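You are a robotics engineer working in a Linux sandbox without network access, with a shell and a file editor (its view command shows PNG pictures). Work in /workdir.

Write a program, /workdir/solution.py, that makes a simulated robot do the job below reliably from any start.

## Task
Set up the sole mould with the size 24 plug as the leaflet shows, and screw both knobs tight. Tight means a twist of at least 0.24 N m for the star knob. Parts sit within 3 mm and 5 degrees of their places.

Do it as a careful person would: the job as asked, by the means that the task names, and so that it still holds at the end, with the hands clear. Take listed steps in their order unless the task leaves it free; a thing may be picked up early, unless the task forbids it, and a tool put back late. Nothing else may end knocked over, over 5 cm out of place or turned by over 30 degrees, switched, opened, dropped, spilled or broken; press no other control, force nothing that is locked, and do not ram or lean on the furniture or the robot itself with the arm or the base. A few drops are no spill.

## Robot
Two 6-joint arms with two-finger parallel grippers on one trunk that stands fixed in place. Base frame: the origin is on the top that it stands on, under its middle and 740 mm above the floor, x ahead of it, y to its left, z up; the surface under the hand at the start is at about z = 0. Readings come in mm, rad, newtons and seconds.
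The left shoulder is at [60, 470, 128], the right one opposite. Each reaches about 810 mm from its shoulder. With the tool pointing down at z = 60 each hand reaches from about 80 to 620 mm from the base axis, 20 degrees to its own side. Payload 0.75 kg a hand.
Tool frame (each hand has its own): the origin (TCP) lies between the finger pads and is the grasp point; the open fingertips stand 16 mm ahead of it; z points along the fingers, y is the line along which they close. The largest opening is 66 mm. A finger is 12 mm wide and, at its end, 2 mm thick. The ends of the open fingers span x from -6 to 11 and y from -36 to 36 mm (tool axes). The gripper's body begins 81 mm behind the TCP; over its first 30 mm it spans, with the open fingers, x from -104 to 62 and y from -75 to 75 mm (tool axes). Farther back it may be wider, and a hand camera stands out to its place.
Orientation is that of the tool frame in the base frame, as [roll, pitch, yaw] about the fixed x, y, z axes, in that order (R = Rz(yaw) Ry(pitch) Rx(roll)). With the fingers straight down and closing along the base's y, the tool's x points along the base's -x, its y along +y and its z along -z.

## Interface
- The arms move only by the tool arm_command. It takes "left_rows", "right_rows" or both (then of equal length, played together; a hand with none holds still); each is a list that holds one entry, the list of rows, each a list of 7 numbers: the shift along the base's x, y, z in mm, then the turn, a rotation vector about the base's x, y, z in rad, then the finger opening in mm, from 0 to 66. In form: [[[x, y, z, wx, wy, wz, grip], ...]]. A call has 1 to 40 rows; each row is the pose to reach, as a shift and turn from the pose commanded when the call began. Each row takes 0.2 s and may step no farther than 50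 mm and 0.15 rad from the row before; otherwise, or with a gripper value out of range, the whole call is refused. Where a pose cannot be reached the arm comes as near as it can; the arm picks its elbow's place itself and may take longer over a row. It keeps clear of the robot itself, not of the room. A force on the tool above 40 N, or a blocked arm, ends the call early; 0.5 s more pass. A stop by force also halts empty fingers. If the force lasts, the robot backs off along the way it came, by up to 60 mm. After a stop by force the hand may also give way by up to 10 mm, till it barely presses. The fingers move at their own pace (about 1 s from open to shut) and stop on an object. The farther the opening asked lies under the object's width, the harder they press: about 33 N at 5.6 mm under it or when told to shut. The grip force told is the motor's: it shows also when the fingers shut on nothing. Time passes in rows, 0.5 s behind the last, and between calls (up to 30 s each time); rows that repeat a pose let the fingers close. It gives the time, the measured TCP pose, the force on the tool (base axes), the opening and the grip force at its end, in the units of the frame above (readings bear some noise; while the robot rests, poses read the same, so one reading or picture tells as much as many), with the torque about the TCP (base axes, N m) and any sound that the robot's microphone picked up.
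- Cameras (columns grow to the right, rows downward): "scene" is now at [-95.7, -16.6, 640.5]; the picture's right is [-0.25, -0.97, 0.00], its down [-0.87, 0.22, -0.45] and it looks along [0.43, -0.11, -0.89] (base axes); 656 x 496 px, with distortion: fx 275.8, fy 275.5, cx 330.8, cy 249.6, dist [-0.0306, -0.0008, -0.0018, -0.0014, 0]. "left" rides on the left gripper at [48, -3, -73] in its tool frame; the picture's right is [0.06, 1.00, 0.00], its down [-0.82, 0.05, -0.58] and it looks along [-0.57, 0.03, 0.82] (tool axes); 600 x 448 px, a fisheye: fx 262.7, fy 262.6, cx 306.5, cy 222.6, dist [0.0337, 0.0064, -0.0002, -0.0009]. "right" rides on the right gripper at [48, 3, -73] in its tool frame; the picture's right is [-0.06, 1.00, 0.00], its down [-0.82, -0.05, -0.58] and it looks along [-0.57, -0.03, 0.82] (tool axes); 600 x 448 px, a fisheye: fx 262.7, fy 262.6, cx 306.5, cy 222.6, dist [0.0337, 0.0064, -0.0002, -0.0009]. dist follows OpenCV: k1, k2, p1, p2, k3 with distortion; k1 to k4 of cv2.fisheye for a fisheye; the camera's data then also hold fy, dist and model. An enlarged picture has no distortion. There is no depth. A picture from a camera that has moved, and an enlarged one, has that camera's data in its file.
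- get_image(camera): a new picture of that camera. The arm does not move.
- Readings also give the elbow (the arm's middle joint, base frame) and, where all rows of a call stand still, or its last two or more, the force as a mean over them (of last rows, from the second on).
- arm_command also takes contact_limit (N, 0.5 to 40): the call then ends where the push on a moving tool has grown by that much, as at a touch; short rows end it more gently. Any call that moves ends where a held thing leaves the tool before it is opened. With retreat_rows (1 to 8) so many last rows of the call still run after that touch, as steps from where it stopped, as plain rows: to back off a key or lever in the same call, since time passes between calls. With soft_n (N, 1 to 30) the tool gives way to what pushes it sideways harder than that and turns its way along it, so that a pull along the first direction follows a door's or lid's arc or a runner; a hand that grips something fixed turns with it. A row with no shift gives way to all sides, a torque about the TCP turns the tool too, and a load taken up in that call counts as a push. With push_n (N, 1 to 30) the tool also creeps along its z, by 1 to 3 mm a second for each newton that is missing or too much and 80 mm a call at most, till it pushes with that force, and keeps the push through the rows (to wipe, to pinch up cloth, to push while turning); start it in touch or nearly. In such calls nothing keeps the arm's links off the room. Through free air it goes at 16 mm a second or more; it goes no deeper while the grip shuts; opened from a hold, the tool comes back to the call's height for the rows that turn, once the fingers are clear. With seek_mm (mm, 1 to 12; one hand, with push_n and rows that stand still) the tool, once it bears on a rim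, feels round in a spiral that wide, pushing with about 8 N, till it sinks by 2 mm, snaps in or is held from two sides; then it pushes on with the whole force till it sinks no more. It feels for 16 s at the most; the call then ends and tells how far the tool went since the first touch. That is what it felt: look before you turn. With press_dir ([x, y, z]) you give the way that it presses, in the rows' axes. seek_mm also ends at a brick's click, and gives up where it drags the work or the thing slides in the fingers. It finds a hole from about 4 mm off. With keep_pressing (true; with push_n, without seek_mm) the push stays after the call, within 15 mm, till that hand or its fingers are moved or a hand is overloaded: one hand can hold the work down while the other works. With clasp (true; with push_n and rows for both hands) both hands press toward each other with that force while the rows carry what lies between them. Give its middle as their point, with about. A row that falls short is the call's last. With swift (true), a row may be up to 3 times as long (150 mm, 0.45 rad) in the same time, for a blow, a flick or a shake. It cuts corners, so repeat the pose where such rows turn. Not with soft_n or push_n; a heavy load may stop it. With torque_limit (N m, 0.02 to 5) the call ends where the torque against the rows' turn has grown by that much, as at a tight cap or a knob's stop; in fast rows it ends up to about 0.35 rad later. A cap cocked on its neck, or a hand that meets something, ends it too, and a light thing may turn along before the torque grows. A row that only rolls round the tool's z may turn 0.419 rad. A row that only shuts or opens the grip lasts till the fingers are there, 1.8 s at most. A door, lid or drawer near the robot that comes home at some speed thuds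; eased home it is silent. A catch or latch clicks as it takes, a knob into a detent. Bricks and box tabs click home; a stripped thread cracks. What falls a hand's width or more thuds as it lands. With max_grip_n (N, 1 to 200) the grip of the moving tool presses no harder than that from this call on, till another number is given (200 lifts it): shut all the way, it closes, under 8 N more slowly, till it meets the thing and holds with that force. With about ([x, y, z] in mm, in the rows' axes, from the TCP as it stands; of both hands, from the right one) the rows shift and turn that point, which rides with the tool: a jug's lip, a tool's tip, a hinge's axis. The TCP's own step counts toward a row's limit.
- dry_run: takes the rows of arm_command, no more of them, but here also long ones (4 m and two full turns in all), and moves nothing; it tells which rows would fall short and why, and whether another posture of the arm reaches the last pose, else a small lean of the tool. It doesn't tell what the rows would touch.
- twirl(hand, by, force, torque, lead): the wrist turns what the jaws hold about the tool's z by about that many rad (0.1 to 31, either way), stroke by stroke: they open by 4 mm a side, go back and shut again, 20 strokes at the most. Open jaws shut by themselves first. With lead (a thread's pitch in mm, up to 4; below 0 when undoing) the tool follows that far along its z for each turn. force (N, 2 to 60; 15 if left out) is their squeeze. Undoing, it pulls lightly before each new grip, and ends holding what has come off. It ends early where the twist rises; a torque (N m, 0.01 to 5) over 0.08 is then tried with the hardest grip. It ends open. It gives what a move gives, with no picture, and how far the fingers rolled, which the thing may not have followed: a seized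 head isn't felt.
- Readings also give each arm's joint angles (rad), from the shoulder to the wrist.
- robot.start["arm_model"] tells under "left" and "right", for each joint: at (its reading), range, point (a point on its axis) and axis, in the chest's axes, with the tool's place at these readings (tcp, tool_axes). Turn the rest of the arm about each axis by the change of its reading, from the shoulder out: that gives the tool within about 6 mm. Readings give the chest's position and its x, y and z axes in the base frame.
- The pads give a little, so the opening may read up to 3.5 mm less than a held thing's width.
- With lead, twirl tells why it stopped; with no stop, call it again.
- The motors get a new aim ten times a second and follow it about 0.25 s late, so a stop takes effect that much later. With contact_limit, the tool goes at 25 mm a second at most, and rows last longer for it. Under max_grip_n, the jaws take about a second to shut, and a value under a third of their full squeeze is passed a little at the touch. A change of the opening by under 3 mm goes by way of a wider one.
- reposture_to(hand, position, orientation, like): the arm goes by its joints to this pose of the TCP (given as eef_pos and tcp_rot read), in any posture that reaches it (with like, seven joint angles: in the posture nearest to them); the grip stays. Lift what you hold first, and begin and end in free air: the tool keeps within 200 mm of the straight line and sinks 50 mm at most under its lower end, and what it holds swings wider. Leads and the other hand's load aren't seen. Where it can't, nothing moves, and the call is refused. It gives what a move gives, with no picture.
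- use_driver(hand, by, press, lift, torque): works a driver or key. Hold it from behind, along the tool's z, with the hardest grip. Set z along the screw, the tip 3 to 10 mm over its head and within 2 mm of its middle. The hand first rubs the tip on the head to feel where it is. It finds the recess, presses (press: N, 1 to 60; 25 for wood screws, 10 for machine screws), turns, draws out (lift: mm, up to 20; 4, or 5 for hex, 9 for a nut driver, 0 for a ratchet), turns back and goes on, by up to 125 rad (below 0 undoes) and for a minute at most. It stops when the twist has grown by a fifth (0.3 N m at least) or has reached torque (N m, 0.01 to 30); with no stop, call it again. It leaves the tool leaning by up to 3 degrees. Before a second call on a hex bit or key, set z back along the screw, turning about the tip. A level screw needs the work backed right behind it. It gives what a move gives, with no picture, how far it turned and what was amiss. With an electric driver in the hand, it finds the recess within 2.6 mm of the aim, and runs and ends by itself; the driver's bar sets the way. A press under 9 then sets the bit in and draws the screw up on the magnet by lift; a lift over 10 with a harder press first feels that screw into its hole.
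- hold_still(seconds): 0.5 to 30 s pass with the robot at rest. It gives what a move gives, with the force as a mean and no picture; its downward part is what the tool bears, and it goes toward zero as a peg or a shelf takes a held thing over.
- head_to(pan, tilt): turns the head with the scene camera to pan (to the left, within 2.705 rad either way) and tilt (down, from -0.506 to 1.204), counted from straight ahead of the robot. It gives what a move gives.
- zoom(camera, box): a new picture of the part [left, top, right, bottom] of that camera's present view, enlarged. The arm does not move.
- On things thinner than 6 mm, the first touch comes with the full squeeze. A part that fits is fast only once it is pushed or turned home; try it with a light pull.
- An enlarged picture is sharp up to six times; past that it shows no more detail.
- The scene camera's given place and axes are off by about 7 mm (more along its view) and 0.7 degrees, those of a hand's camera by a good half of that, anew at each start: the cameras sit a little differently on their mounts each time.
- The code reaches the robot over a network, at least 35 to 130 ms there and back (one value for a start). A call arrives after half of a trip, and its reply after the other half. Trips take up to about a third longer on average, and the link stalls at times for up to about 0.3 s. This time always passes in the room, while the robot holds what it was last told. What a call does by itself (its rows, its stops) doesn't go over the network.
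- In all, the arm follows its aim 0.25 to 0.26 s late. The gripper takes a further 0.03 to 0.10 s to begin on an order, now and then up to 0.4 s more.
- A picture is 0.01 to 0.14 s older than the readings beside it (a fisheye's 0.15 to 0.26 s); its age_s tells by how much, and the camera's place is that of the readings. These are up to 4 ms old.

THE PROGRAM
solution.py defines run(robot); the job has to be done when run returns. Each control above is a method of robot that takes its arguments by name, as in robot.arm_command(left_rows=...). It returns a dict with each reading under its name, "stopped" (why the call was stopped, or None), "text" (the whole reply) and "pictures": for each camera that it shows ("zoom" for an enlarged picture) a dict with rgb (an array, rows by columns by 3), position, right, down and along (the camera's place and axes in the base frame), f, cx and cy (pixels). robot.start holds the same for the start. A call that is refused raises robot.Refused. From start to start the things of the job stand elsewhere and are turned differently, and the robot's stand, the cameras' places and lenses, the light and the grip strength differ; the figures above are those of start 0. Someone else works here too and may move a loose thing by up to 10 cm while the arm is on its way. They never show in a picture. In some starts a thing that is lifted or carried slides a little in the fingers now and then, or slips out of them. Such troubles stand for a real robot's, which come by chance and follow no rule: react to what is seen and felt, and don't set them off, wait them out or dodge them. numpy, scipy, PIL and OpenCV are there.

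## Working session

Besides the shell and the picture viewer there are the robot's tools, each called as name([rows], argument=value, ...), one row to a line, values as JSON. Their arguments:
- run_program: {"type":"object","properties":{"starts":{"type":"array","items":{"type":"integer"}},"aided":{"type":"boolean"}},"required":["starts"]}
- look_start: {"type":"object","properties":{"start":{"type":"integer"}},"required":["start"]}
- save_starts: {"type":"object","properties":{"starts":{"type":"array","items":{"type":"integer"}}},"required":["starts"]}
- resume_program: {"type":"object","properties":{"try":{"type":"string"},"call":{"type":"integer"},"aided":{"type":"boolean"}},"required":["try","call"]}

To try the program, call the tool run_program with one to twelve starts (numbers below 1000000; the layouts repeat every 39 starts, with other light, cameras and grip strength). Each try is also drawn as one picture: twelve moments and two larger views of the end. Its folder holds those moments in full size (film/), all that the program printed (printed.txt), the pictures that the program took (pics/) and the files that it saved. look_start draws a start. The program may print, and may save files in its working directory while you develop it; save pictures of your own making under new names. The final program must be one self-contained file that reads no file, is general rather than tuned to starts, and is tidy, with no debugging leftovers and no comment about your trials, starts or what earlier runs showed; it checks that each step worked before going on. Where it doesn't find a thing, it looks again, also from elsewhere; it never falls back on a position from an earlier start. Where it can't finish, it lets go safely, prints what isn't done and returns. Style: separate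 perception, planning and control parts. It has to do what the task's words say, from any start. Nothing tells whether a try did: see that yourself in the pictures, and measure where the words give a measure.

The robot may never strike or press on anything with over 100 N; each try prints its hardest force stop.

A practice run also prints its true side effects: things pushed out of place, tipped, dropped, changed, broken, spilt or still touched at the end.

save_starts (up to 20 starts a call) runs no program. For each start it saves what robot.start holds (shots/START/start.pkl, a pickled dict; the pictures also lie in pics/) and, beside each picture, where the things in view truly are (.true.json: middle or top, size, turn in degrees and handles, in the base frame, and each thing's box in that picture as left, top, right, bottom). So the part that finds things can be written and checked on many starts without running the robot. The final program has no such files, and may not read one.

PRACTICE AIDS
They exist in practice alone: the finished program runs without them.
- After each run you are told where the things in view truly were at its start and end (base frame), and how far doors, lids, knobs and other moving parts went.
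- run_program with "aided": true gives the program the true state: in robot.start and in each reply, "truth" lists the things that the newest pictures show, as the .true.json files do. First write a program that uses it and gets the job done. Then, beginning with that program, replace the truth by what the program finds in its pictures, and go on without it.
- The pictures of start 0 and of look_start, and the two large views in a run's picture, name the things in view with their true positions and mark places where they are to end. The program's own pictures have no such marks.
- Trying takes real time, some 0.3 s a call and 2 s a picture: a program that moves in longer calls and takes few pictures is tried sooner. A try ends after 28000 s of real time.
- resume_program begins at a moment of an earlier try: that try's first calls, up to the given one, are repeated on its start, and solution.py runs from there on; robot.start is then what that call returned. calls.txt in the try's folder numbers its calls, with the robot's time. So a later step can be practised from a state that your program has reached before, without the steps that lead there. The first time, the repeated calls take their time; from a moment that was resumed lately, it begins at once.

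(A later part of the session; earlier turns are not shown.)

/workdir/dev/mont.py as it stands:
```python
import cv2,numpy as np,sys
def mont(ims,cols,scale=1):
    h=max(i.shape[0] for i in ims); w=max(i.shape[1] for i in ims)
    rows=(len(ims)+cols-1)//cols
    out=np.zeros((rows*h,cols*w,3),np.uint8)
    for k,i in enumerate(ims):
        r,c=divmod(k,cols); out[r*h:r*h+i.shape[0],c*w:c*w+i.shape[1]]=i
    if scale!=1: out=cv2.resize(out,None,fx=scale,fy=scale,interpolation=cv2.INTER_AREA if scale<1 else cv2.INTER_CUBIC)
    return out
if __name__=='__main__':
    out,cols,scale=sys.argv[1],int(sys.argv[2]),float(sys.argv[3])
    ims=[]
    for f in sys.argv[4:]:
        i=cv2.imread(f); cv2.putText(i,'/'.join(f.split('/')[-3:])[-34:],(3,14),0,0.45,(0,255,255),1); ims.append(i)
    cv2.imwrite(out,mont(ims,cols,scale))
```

View /workdir/start0/pics/000_scene.png

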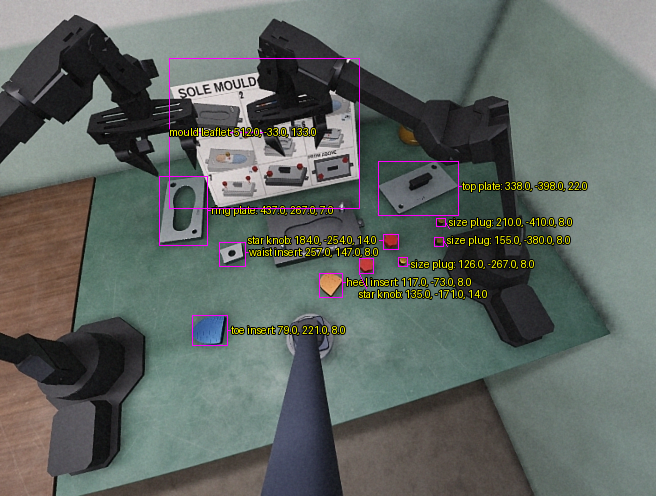

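```bash
cd /workdir; cat dev/x2.py; cat dev/p1.py; cat dev/lib.py | head -60; ls runs; ls runs/020_start11 | head -30; ls *.png 2>/dev/null | head -50
```

```text
def experiment(self,move):
    hand,goal,kind=move.hand,move.goal,move.thing.kind
    for k in range(4):
        self.hover(hand,shifted(goal,(RIM[kind]+2.5)*UP),.6)
        if kind in LARGE:
            self.sink(hand,goal[2,3]+RIM[kind]-7);self.look(hand);rep(hand,goal,'studs')
            self.hover(hand,shifted(goal,(RIM[kind]-7)*UP),.7)
        ok=self.sink(hand,goal[2,3]+max(DROP[kind],RIM[kind]-(4.5 if kind not in LARGE else 19)))
        self.look(hand);rep(hand,goal,'ENTERED' if ok else 'BLOCKED')
        if ok:
            ok=self.sink(hand,goal[2,3]+DROP[kind]);self.look(hand);rep(hand,goal,'DOWN' if ok else 'STUCK')
            if ok: break
        hand.go(shifted(hand.pose,4*UP))
    hand.set_grip(move.grasp.opening);t=move.thing;t.pose=goal;t.seated=True;self.scene.things.append(t);hand.held=None
    hand.go(*approach(hand.pose))
    print('share',self.look(hand,t)[1].get(t));print('RESULT',[(t.kind,(difference(t.pose,self.scene.mould.pose@SEATS[t.kind])*[1,1,1,57,57,57])[[0,1,5]].round(1).tolist()) for t in self.scene.things if t.seated])
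Job.experiment=experiment
def run(robot):
    robot=Counting(robot);j=Job(robot);j.survey()
    for kind in('heel','toe','waist','plug','ring','top'):
        t=max(j.scene.all(kind),key=lambda t:t.size or 0)
        m=j.planner.transfer(t,[j.scene.mould.pose@SEATS[kind]])
        print('MOVE',kind,m.hand.side,m.cost,m.grasp.tilt,m.final)
        if not m.final: break
        j.wake(m.hand);j.pick(m);j.seat(m);save(j,kind,robot)
from lib import *
import lib,time
cv2.setNumThreads(1)
class R:
    Refused=KeyError
    def dry_run(s,**k): return {'text':'every row'}
for s in map(int,sys.argv[1:]):
    r=R();r.start=pickle.load(open(f'shots/{s}/start.pkl','rb'));th=json.load(open(f'shots/{s}/pics/000_scene.true.json'))['things']
    j=Job(r);S=j.scene;S.bare=lambda p:1;T=truths(th)
    try: M=mould_truth(th)
    except: continue
    S.things=[Thing(k,p) for k,p in T]+[Thing('mould',M)]+[Thing('leaflet',flat(*t['centre'][:2],np.radians(t['yaw']+90))@flat(-84,0)) for t in th if 'leaf' in t['name']]
    out=[];t0=time.time()
    for kind,post in[(k,0) for k in('heel','toe','waist','plug','ring','top')]+[('knob',0),('knob',1)]:
        c=[t for t in S.all(kind) if not t.seated and (kind!='plug' or abs(yaw_of(t.pose)+np.pi/2)>1e-6)]
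        if not c: out.append(kind+'?');continue
        seats=[M@SEATS[kind]] if kind!='knob' else [M@flat(*POSTS[post],k*np.pi/6,PLATES_TOP) for k in range(12)]
        txt=kind
        for _ in range(3):
            ms=[m for m in(j.planner.transfer(t,seats) for t in c) if m]
            if not ms: txt+=' NONE';break
            m=min(ms,key=lambda m:m.cost);txt+=' %s%.1f/%.2f'%(m.hand.side[0],m.cost,m.grasp.tilt);m.thing.pose=m.goal;c=[m.thing]
            if m.final: m.thing.seated=True;break
            txt+='>(%d,%d)'%tuple(m.goal[:2,3])
        out.append(txt)
    print(s,'%.0fs'%(time.time()-t0),' | '.join(out).replace('/0.00',''),flush=True)
import glob,sys,json,pickle,os
for f in sorted(glob.glob('/workdir/src/*.py')): exec(compile(open(f).read(),f,'exec'),globals())
sys.path.insert(0,'/workdir/dev')
from mont import mont
np.set_printoptions(precision=2,suppress=True,linewidth=170)
def pdata(f):
    p=json.load(open(f.replace('.png','.json'))); p['rgb']=cv2.imread(f)[:,:,::-1].copy(); return p
def pic(f): return Picture(pdata(f))
def draw(view,things,k=0,scale=1,others=()):
    p=view.pictures[k];im=cv2.resize(p.rgb[:,:,::-1],None,fx=scale,fy=scale,interpolation=cv2.INTER_CUBIC).copy()
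    for t in traces_of([View([p],view.pose)],things,list(things)+list(others)):
        o,w=t.match(2)
        for uv,a,b in zip(t.pixels,o,w):
            cv2.circle(im,tuple(np.rint(((uv+.5)*scale-.5)*16).astype(int).tolist()),12,(0,255,0) if b>.3 and abs(a)<1.2 else (255,0,255),-1,cv2.LINE_AA,4)
    return im
KIND={'heel':'heel','toe':'toe','waist':'waist','size':'plug','star':'knob','ring':'ring','top':'top'}
def truths(th): return [(KIND[t['name'].split()[0]],flat(*t['centre'][:2],np.radians(t['yaw']))) for t in th if t['name'].split()[0] in KIND]
def mould_truth(th):
    pl=sorted([t['centre'] for t in th if t['name']=='size plug' and t['yaw']==-90]);return flat(pl[0][0]+110,pl[0][1]+310,-np.pi/2)
002_start1
004_start5
005_start5
006_start10
006_start3
006_start9
007_start6
008_start6
009_start24
009_start7
010_start6
011_start0
011_start1
011_start10
011_start11
011_start2
011_start3
011_start4
011_start5
011_start6
011_start7
011_start8
011_start9
012_start6
013_start6
014_start11
015_start11
016_start11
017_start11
018_start1
018_start2
018_start3
018_start4
019_start11
020_start0
020_start11
020_start8
021_start0
022_start0
023_start2
024_start11
025_start11
026_start2
027_start2
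028_start2
029_start11
030_start11
calls.txt
film
film.png
heel.pkl
pics
plug.pkl
printed.txt
ring.pkl
solution.py
toe.pkl
top.pkl
waist.pkl
```

```bash
cd /workdir; cut -c1-170 runs/020_start11/printed.txt | grep -v settle | head -150
```

```text
ring 1.54 [0.96 0.64]
top 1.45 [0.9 0.8]
mould 1.18 [0.88 0.66]
heel 1.42 [0.95]
toe 1.43 [0.98]
waist 1.52 [0.76]
knob 1.48 [0.95]
knob 1.44 [0.95]
plug 1.54 [0.83]
{23: (0.76, -63), 24: (0.96, -66), 25: (0.74, -69)}
plug 1.48 [0.93]
{23: (0.97, -90), 24: (0.75, -96), 25: (0.87, -90)}
plug 1.45 [0.92]
{23: (0.88, -90), 24: (0.73, -87), 25: (0.97, -90)}
tin 0.81 [0.67]
MOVE heel left 0.057629915500474915 0 True
mount left 0.98 [ 2.8  2.6 -2.9]
    home_in 1 [-0.8  2.7 -1.1 -0.1  0.  -0.1] 0.5
    home_in 2 [ 0.8  0.2  2.2  0.2 -0.1  0.1] -0.3
    home_in 1 [-0.5  0.  -2.2 -0.   0.1 -0.2] 0.7
    home_in 2 [ 0.3 -0.1  1.3  0.1 -0.  -0.1] -1.1
  gripped 47.5 48.8 27.7
  held 0.89 [-1.2  0.3 -0.1  0.3 -0.  -1.3]
  dry: left hand would fall short: row 12, 13, 14 (row 12: joint 6 at its end (1 is at the shoulder); short by 2.0 mm and 1.274 rad; another posture of the arm reaches th
  dry: left hand would fall short: row 11, 12, 13, 14 (row 11: joint 6 at its end (1 is at the shoulder); short by 2.0 mm and 1.361 rad; another posture of the arm reache
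  dry: left hand would fall short: row 11, 12, 13, 14 (row 11: joint 6 at its end (1 is at the shoulder); short by 2.0 mm and 1.361 rad; another posture of the arm reache
  dry: left hand would fall short: row 11, 12, 13, 14 (row 11: joint 6 at its end (1 is at the shoulder); short by 2.0 mm and 1.361 rad; another posture of the arm reache
  dry: left hand would fall short: row 11, 12, 13, 14 (row 11: joint 6 at its end (1 is at the shoulder); short by 1.0 mm and 1.361 rad; another posture of the arm reache
  dry: left hand would fall short: row 11, 12, 13, 14 (row 11: joint 6 at its end (1 is at the shoulder); short by 1.0 mm and 1.361 rad; another posture of the arm reache
  dry: left hand would fall short: row 11, 12, 13, 14 (row 11: joint 6 at its end (1 is at the shoulder); short by 1.0 mm and 1.361 rad; another posture of the arm reache
  dry: left hand would fall short: row 11, 12, 13, 14 (row 11: joint 6 at its end (1 is at the shoulder); short by 1.0 mm and 1.361 rad; another posture of the arm reache
  dry: left hand would fall short: row 11, 12, 13, 14 (row 11: joint 6 at its end (1 is at the shoulder); short by 0.0 mm and 1.361 rad; another posture of the arm reache
  ROUTE tight -29.0
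  held 0.91 [ 1.1  0.1  1.4 -1.   2.4  0.5]
  held 0.89 [ 0.3  0.  -0.2 -0.1  0.5 -0.1]
    home_in 1 [ 1.1  1.6  0.3  0.1  0.1 -0. ] -1.1
    home_in 2 [ 0.5 -0.   0.5 -0.1  0.1  0.1] -1.3
    home_in 3 [-0.2 -0.9 -0.1 -0.2 -0.   0.1] -1.0
    home_in 4 [ 0.5 -0.1 -0.2  0.1 -0.1 -0. ] -0.5
  held 0.92 [ 0.  -0.   0.   0.2 -0.   0.1]
  hover [-0.8 -0.8  0.3  0.1  0.   0.1]
    home_in 1 [ 1.1  0.4  1.7 -0.3 -0.2 -0.1] -0.8
    home_in 2 [ 0.4  1.7  0.8  0.1  0.1 -0.1] -0.2
    home_in 3 [-0.7 -0.7  0.1  0.   0.1 -0.1] -0.4
    home_in 4 [ 1.4 -1.   0.  -0.1 -0.3  0.2] -1.0
    home_in 5 [-1.3  0.3 -0.1  0.2  0.3 -0.2] -2.1
    home_in 6 [-0.2 -0.6 -2.  -0.1 -0.   0.1] -1.7
  held 0.92 [-0.  -0.   0.  -0.1  0.   0. ]
  hover [-1.3 -0.9 -1.8  0.1 -0.1  0.1]
    home_in 1 [ 1.   1.6  0.4 -0.1  0.  -0.4] -2.3
    home_in 2 [-0.1  0.6  0.9  0.1  0.1  0.1] -0.3
    home_in 3 [ 1.  -1.1  0.7 -0.3 -0.2  0.1] -2.2
    home_in 4 [ 0.6 -0.2  0.2  0.1  0.   0. ] -1.6
    home_in 5 [-0.4 -1.1 -0.7 -0.2 -0.1  0.1] -1.4
    home_in 6 [-0.6  0.7 -0.8  0.2  0.1  0. ] -0.6
  held 0.92 [ 0.1 -0.  -0.1  0.   0.1  0. ]
  hover [-1.5 -0.7 -0.7  0.2  0.   0.1]
    home_in 1 [ 1.2  1.7 -0.5  0.1  0.   0. ] -0.8
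    home_in 2 [-0.1  0.8 -0.4  0.1  0.   0. ] -1.5
    home_in 3 [-0.5  0.3 -0.3 -0.1  0.1 -0.4] -1.9
    home_in 4 [ 1.5 -2.7  1.7 -0.5 -0.3  0. ] -1.8
    home_in 5 [-0.2  0.2  0.6  0.2  0.1  0. ] -2.8
  held 0.92 [-0. -0. -0.  0.  0. -0.]
  hover [-1.8  0.2  0.8  0.4  0.3  0. ]
    sink 6.2 -2.8
    sink 6.6 -1.7
    sink 4.6 1.3
    sink 4.3 2.2
    sink 4.1 5.9
  held 0.9 [-0.4 -0.  -0.1 -0.  -1.3 -0.2]
BLOCKED [ 3.7 -3.6  7.4 -0.1 -0.8  0.3] F [-0.3, 1.1, 5.9]
    home_in 1 [-0.   0.8  3.3 -0.3 -0.4 -0.3] -1.2
    home_in 2 [ 0.4 -0.2  0.6 -0.  -0.1  0. ] -1.5
  held 0.92 [ 0.1  0.  -0.1  0.1  0.2  0.2]
  hover [-0.5 -0.7  0.8  0.2  0.1  0.2]
    home_in 1 [ 1.4 -1.1 -0.9 -0.4 -0.   0.1] -2.1
    home_in 2 [ 0.   0.4 -0.9  0.1  0.2 -0. ] -1.9
  held 0.91 [-0.   0.  -0.   0.1 -0.  -0. ]
  hover [-1.3 -0.1 -0.7  0.3  0.3 -0. ]
    home_in 1 [ 1.5  0.6 -1.   0.1 -0.  -0.2] -0.9
    home_in 2 [ 0.2 -0.2 -0.5 -0.1 -0.1  0.2] -0.7
  held 0.91 [ 0.1  0.  -0.1 -0.3  0.1 -0.1]
  hover [-0.8 -0.7 -0.2  0.  -0.3  0.1]
    home_in 1 [-0.3  1.5 -0.5  0.1  0.2  0. ] -1.0
    home_in 2 [ 0.3  0.5  0.8 -0.1  0.1  0.1] -0.3
    home_in 3 [-0.1 -0.8  0.6 -0.  -0.2 -0.3] -0.7
    home_in 4 [-0.3 -0.3  0.1 -0.1 -0.  -0.1] -1.6
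  held 0.91 [-0.  -0.   0.   0.1  0.   0.1]
  hover [-1.3 -1.1  0.3  0.1  0.1 -0. ]
    sink 6.7 -1.6
    sink 5.8 -1.2
    sink 3.7 -0.4
    sink 0.7 0.3
  held 0.91 [-0.1 -0.   0.1  0.1 -0.1 -0. ]
ENTERED [ 0.2  0.7  3.6 -0.2 -0.3 -0.2] F [0.3, 0.4, 0.3]
    sink 2.6 0.3
    sink -0.3 -0.4
  held 0.89 [-0.1 -0.   0.1 -0.1 -0.1  0. ]
DOWN [ 0.1  0.9  0.4  0.2 -0.1 -0.3] F [0.6, -1.7, -0.4]
share 0.8857880647843014
RESULT [('heel', [0.6, -0.4, -0.2])]
CHECKPOINT heel 110 155.3 4.4
MOVE toe left 0.005183095789029809 0 True
  dry: left hand would fall short: row 11, 12 (row 11: joint 6 at its end (1 is at the shoulder); short by 7.0 mm and 2.496 rad; another posture of the arm reaches the la
  dry: left hand would fall short: row 12, 13, 14 (row 12: joint 6 at its end (1 is at the shoulder); short by 7.0 mm and 2.496 rad; another posture of the arm reaches th
  dry: left hand would fall short: row 12, 13, 14 (row 12: joint 6 at its end (1 is at the shoulder); short by 7.0 mm and 2.496 rad; another posture of the arm reaches th
  dry: left hand would fall short: row 12, 13, 14 (row 12: joint 6 at its end (1 is at the shoulder); short by 4.0 mm and 2.496 rad; another posture of the arm reaches th
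  dry: left hand would fall short: row 12, 13, 14 (row 12: joint 6 at its end (1 is at the shoulder); short by 4.0 mm and 2.496 rad; another posture of the arm reaches th
  dry: left hand would fall short: row 12, 13, 14 (row 12: joint 6 at its end (1 is at the shoulder); short by 5.0 mm and 2.496 rad; another posture of the arm reaches th
  dry: left hand would fall short: row 12, 13, 14 (row 12: joint 6 at its end (1 is at the shoulder); short by 3.0 mm and 2.496 rad; another posture of the arm reaches th
  dry: left hand would fall short: row 12, 13, 14 (row 12: joint 6 at its end (1 is at the shoulder); short by 3.0 mm and 2.496 rad; another posture of the arm reaches th
  dry: left hand would fall short: row 12, 13, 14 (row 12: joint 6 at its end (1 is at the shoulder); short by 3.0 mm and 2.496 rad; another posture of the arm reaches th
  ROUTE tight -29.0
    home_in 1 [-0.6  1.6  0.7 -0.  -0.2  0. ] -0.1
    home_in 2 [-0.3  0.3 -0.2  0.1  0.2 -0.1] -0.5
    home_in 1 [ 0.1 -0.3 -0.4 -0.1 -0.   0.1] -1.1
    home_in 1 [-0.2  0.3  0.9  0.  -0.1  0.1] 0.5
  gripped 61.2 61.5 27.5
  held 0.89 [-0.6  0.2  0.2 -0.2 -0.2 -1.5]
  held 0.88 [ 0.  -0.   0.   0.3 -0.2  0.1]
  held 0.93 [ 0.2  0.  -0.2 -0.5  0.4  0. ]
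    home_in 1 [-1.5  1.   0.1 -0.   0.  -0.1] -2.2
    home_in 2 [-0.3  1.1  3.9  0.1  0.   0.2] -3.1
    home_in 3 [ 0.6 -0.6  1.8 -0.2 -0.2  0.1] -1.3
    home_in 4 [-0.1 -0.1  1.  -0.1 -0.1  0.1] -1.8
  held 0.91 [ 0.   0.  -0.1 -0.1  0.   0. ]
  hover [ 1.1 -1.3  1.1 -0.1  0.   0. ]
    home_in 1 [ 0.9 -0.8 -0.9 -0.3 -0.2  0.1] -3.4
    home_in 2 [-1.5  3.  -1.2  0.6  0.2 -0. ] -2.0
    home_in 3 [ 0.5 -1.7  0.8 -0.3 -0.1 -0.1] -3.0
    home_in 4 [-0.3 -0.2 -1.2 -0.   0.1 -0.1] -3.4
  held 0.91 [ 0.  -0.   0.   0.2  0.1  0. ]
  hover [ 0.5 -1.5 -1.2 -0.2  0.  -0. ]
    home_in 1 [-2.   3.4 -2.2  0.6  0.3 -0. ] -0.8
    home_in 2 [ 0.3 -0.7  2.7 -0.2 -0.2 -0. ] -0.9
    home_in 3 [ 0.2 -0.3  0.3 -0.2 -0.1 -0. ] -1.1
  held 0.92 [-0.   0.   0.  -0.1  0.   0. ]
  hover [ 1.1 -1.4  0.3 -0.3  0.1  0. ]
    home_in 1 [-0.6  1.6 -1.4  0.1  0.1  0. ] -1.4
    home_in 2 [ 0.3 -1.1  1.9 -0.1 -0.1  0. ] -2.6
    home_in 3 [ 0.6 -0.8 -0.1 -0.1 -0.1  0. ] -2.7
    home_in 4 [ 0.1  0.2 -0.4  0.1  0.1  0. ] -2.0
  held 0.91 [ 0.   0.  -0.   0.1  0.1  0. ]
  hover [ 0.9 -1.  -0.3  0.   0.1  0.1]
    sink 7.3 -2.0
    sink 7.0 -1.9
    sink 4.0 -1.4
    sink 0.9 -0.9
    sink -0.1 -2.0
  held 0.91 [-0.6 -0.1 -0.8  0.6 -3.6  0.2]
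```

```bash
cd /workdir; ls runs/002_start1/pics | head -30; ls runs/004_start5/pics | head; ls /tmp/*.png 2>/dev/null | head -60; tail -25 runs/020_start11/printed.txt | cut -c1-400; tail -30 runs/030_start11/printed.txt | cut -c1-600
```

```text
000_left.json
000_left.png
000_right.json
000_right.png
000_scene.json
000_scene.png
000_left.json
000_left.png
000_right.json
000_right.png
000_scene.json
000_scene.png
002_scene.json
002_scene.png
003_zoom.json
003_zoom.png
  settle 8 [0. 0. 0. 0. 0. 0.] 
studs [ 0.2 -0.1 12.8  0.3 -0.3  0. ] F [0.2, -0.2, -6.5]
  held 0.97 [-0.2 -0.1  0.  -0.2  0.   0. ]
  settle 1 [0. 0. 0. 0. 0. 0.] 
  settle 1 [0. 0. 0. 0. 0. 0.] 
  settle 3 [0. 0. 0. 0. 0. 0.] 
  settle 8 [0. 0. 0. 0. 0. 0.] 
  hover [-0.3 -0.1  0.4 -0.3  0.1 -0. ]
    sink 11.6 -6.5
    sink 10.3 -5.9
    sink 8.2 -6.9
    sink 3.6 -7.1
    sink 1.9 -6.8
    sink -0.2 -7.1
  held 0.97 [ 0.1 -0.1  0.1 -0.1 -0.  -0. ]
  settle 1 [ 0.1 -0.2 -0.7 -0.1  0.  -0.1] mould 0.67/64
ENTERED [-0.  -0.2  0.1  0.1 -0.   0. ] F [-2.7, -4.4, -7.1]
    sink 0.1 -7.1
  held 0.97 [-0.   0.1  0.   0.2  0.  -0. ]
  settle 1 [ 0.1 -0.1  0.2 -0.  -0.  -0.1] mould 0.78/51
DOWN [-0.1 -0.1  0.6  0.1 -0.2  0. ] F [-2.7, -4.4, -7.1]
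  settle 1 [-0.1  0.3  0.   0.1  0.  -0.1] mould 0.86/99 top 0.69/116
share 0.6896377566396632
RESULT [('heel', [-0.1, 0.9, 0.5]), ('toe', [1.0, 1.6, 0.0]), ('waist', [0.1, 1.4, 0.7]), ('plug', [-0.2, 1.8, 0.0]), ('ring', [-0.3, -0.1, 0.2]), ('top', [-0.3, -0.8, -0.1])]
CHECKPOINT top 410 485.2 590.6
grip 34.3
(None, np.float64(0.050994073831831105)) 2.5912675091714577 3.4
(None, np.float64(-0.00908014252192528)) -2.631246168320789
knob 0.82 [-0.02 -0.24  5.68] yaw 23.0 tool [-1.46  0.19 31.89] -2.63
grip 34.3
(None, np.float64(0.034645256941354494)) 2.585688119422856 3.6
(None, np.float64(-0.00371256203448831)) -2.6363077033776503
knob 0.80 [-0.06 -0.27  4.64] yaw 24.5 tool [-1.01  0.06 30.99] -2.64
grip 34.3
(None, np.float64(0.031095666207177335)) 2.5779523857202835 7.3
(None, np.float64(0.006476438993743763)) -2.643902524907839
knob 0.79 [-0.03 -0.28  3.62] yaw 25.4 tool [-1.57  0.14 29.76] -2.64
grip 34.3
(None, np.float64(-0.015606729751489797)) 2.5717040398661797 1.9
(None, np.float64(0.017512593644476025)) -2.6512545756197863
knob 0.82 [-0.01 -0.23  2.63] yaw 26.9 tool [-1.08 -0.18 28.68] -2.65
grip 34.1
(None, np.float64(0.014308228525870386)) 2.5652588697321743 7.9
(None, np.float64(-0.01106539064535987)) -2.663450835460667
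knob 0.82 [-0.01 -0.31  1.6 ] yaw 28.6 tool [-1.27 -0.16 27.58] -2.66
grip 34.1
-2.58/0.04/34.1 -2.48/0.03/34.1 -2.37/0.02/34.1 -2.27/0.03/34.1 -2.17/0.03/34.1 -2.08/0.07/34.1 -1.98/0.01/34.1 -1.87/0.04/34.1 -1.78/0.05/34.1 -1.68/0.01/34.1 -1.58/0.02/34.1 -1.48/0.05/34.1 -1.37/0.06/34.1 -1.27/0.06/34.1 -1.18/0.03/34.1 -1.08/0.04/34.1 -0.98/0.06/34.1 -0.88/0.09/34.1 -0.77/0.05/34.1 -0.67/0.06/34.1 -0.58/0.04/34.1 -0.47/0.03/34.1 -0.37/0.03/34.1 -0.28/0.06/34.1 -0.17/0.07/34.1 -0.08/0.07/34.1 0.03/0.06/34.1 0.12/0.12/34.1 0.22/0.02/34.1 0.32/0.04/34.1 0.42/0.00/34.1 0.52/0.05/34.1 0.62/0.06/34.1 0.72/0.05/34.1 0.82/0.02/34.1 0.92/0.04/34.1 1.02/0.05/34.1 1.12/0.04/34.1 1.22
knob 0.82 [ 0.03 -0.38  0.5 ] yaw -28.1 tool [-1.35 -0.42 26.24] -2.7
grip 34.1
-2.61/0.04/34.1 -2.52/0.04/34.1 -2.41/0.02/34.1 -2.31/0.02/34.1 -2.21/0.05/34.1 -2.11/0.03/34.1 -2.02/0.03/34.1 -1.91/0.04/34.1 -1.81/0.02/34.1 -1.71/-0.00/34.1 -1.61/0.01/34.1 -1.51/0.02/34.1 -1.41/0.02/34.1 -1.31/0.02/34.1 -1.21/0.00/34.1 -1.11/0.01/34.1 -1.02/0.06/34.1 -0.91/0.00/34.1 -0.82/0.04/34.1 -0.71/0.05/34.1 -0.61/0.05/34.1 -0.52/0.09/34.1 -0.43/0.23/34.1 -0.35/0.33/34.1 -0.26/0.41/33.9 -0.16/0.46/33.4 -0.08/0.62/33.4 TIGHT None [-0.02, 0.11, 0.52] 0]
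right joints allow a turn about the tool's z of: [2.967, -2.967]
chest position: [0.1, -0.1, 128.0]
chest axes: [[1.0, 0.0, 0.0001], [0.0, 1.0, 0.0], [-0.0001, 0.0, 1.0]]
head pan, tilt: [0.0, 1.0]
knob 0.88 [ 0.04 -0.07  0.11] yaw 9.1 tool [-1.59 -0.59 27.13] -0.01
```

```bash
cd /workdir; grep -l zoom runs/00*/calls.txt; for d in runs/004_start5 runs/005_start5; do echo $d; head -20 $d/calls.txt | cut -c1-150; done; tail -12 runs/030_start11/printed.txt | cut -c1-300 >/dev/null; cat runs/020_start11/calls.txt | head -30 | cut -c1-140
```

```text
runs/004_start5/calls.txt
runs/005_start5/calls.txt
runs/006_start10/calls.txt
runs/006_start3/calls.txt
runs/006_start9/calls.txt
runs/009_start24/calls.txt
runs/009_start7/calls.txt
runs/004_start5
1 1.2 s head_to
2 1.2 s get_image
3 1.3 s zoom
4 1.4 s zoom
5 1.5 s zoom
6 1.6 s zoom
7 1.7 s zoom
8 1.7 s zoom
9 1.8 s zoom
10 1.9 s zoom
11 2.0 s zoom
runs/005_start5
1 2.9 s arm_command
2 3.8 s arm_command
3 4.7 s arm_command
4 5.5 s arm_command
5 5.5 s get_image
6 6.7 s arm_command
7 7.5 s arm_command
8 8.3 s arm_command
9 9.1 s arm_command
10 9.8 s arm_command
11 9.9 s get_image
12 10.0 s zoom
13 10.1 s zoom
14 10.2 s zoom
15 13.2 s arm_command
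16 13.9 s arm_command
17 14.7 s arm_command
18 15.5 s arm_command
19 16.2 s arm_command
20 16.3 s get_image
1 0.2 s dry_run
2 2.0 s arm_command
3 2.1 s dry_run
4 4.4 s arm_command
5 5.7 s head_to
6 6.8 s hold_still
7 6.9 s get_image
8 9.1 s zoom
9 12.6 s zoom
10 16.4 s zoom
11 19.6 s zoom
12 22.9 s zoom
13 26.5 s zoom
14 28.6 s zoom
15 28.8 s zoom
16 29.3 s zoom
17 29.8 s zoom
18 30.3 s zoom
19 30.8 s zoom
20 32.5 s dry_run
21 36.6 s arm_command
22 36.7 s get_image
23 36.9 s zoom
24 37.4 s get_image
25 38.3 s dry_run
26 41.5 s arm_command
27 41.7 s get_image
28 42.2 s dry_run
29 46.8 s arm_command
30 47.0 s get_image
```

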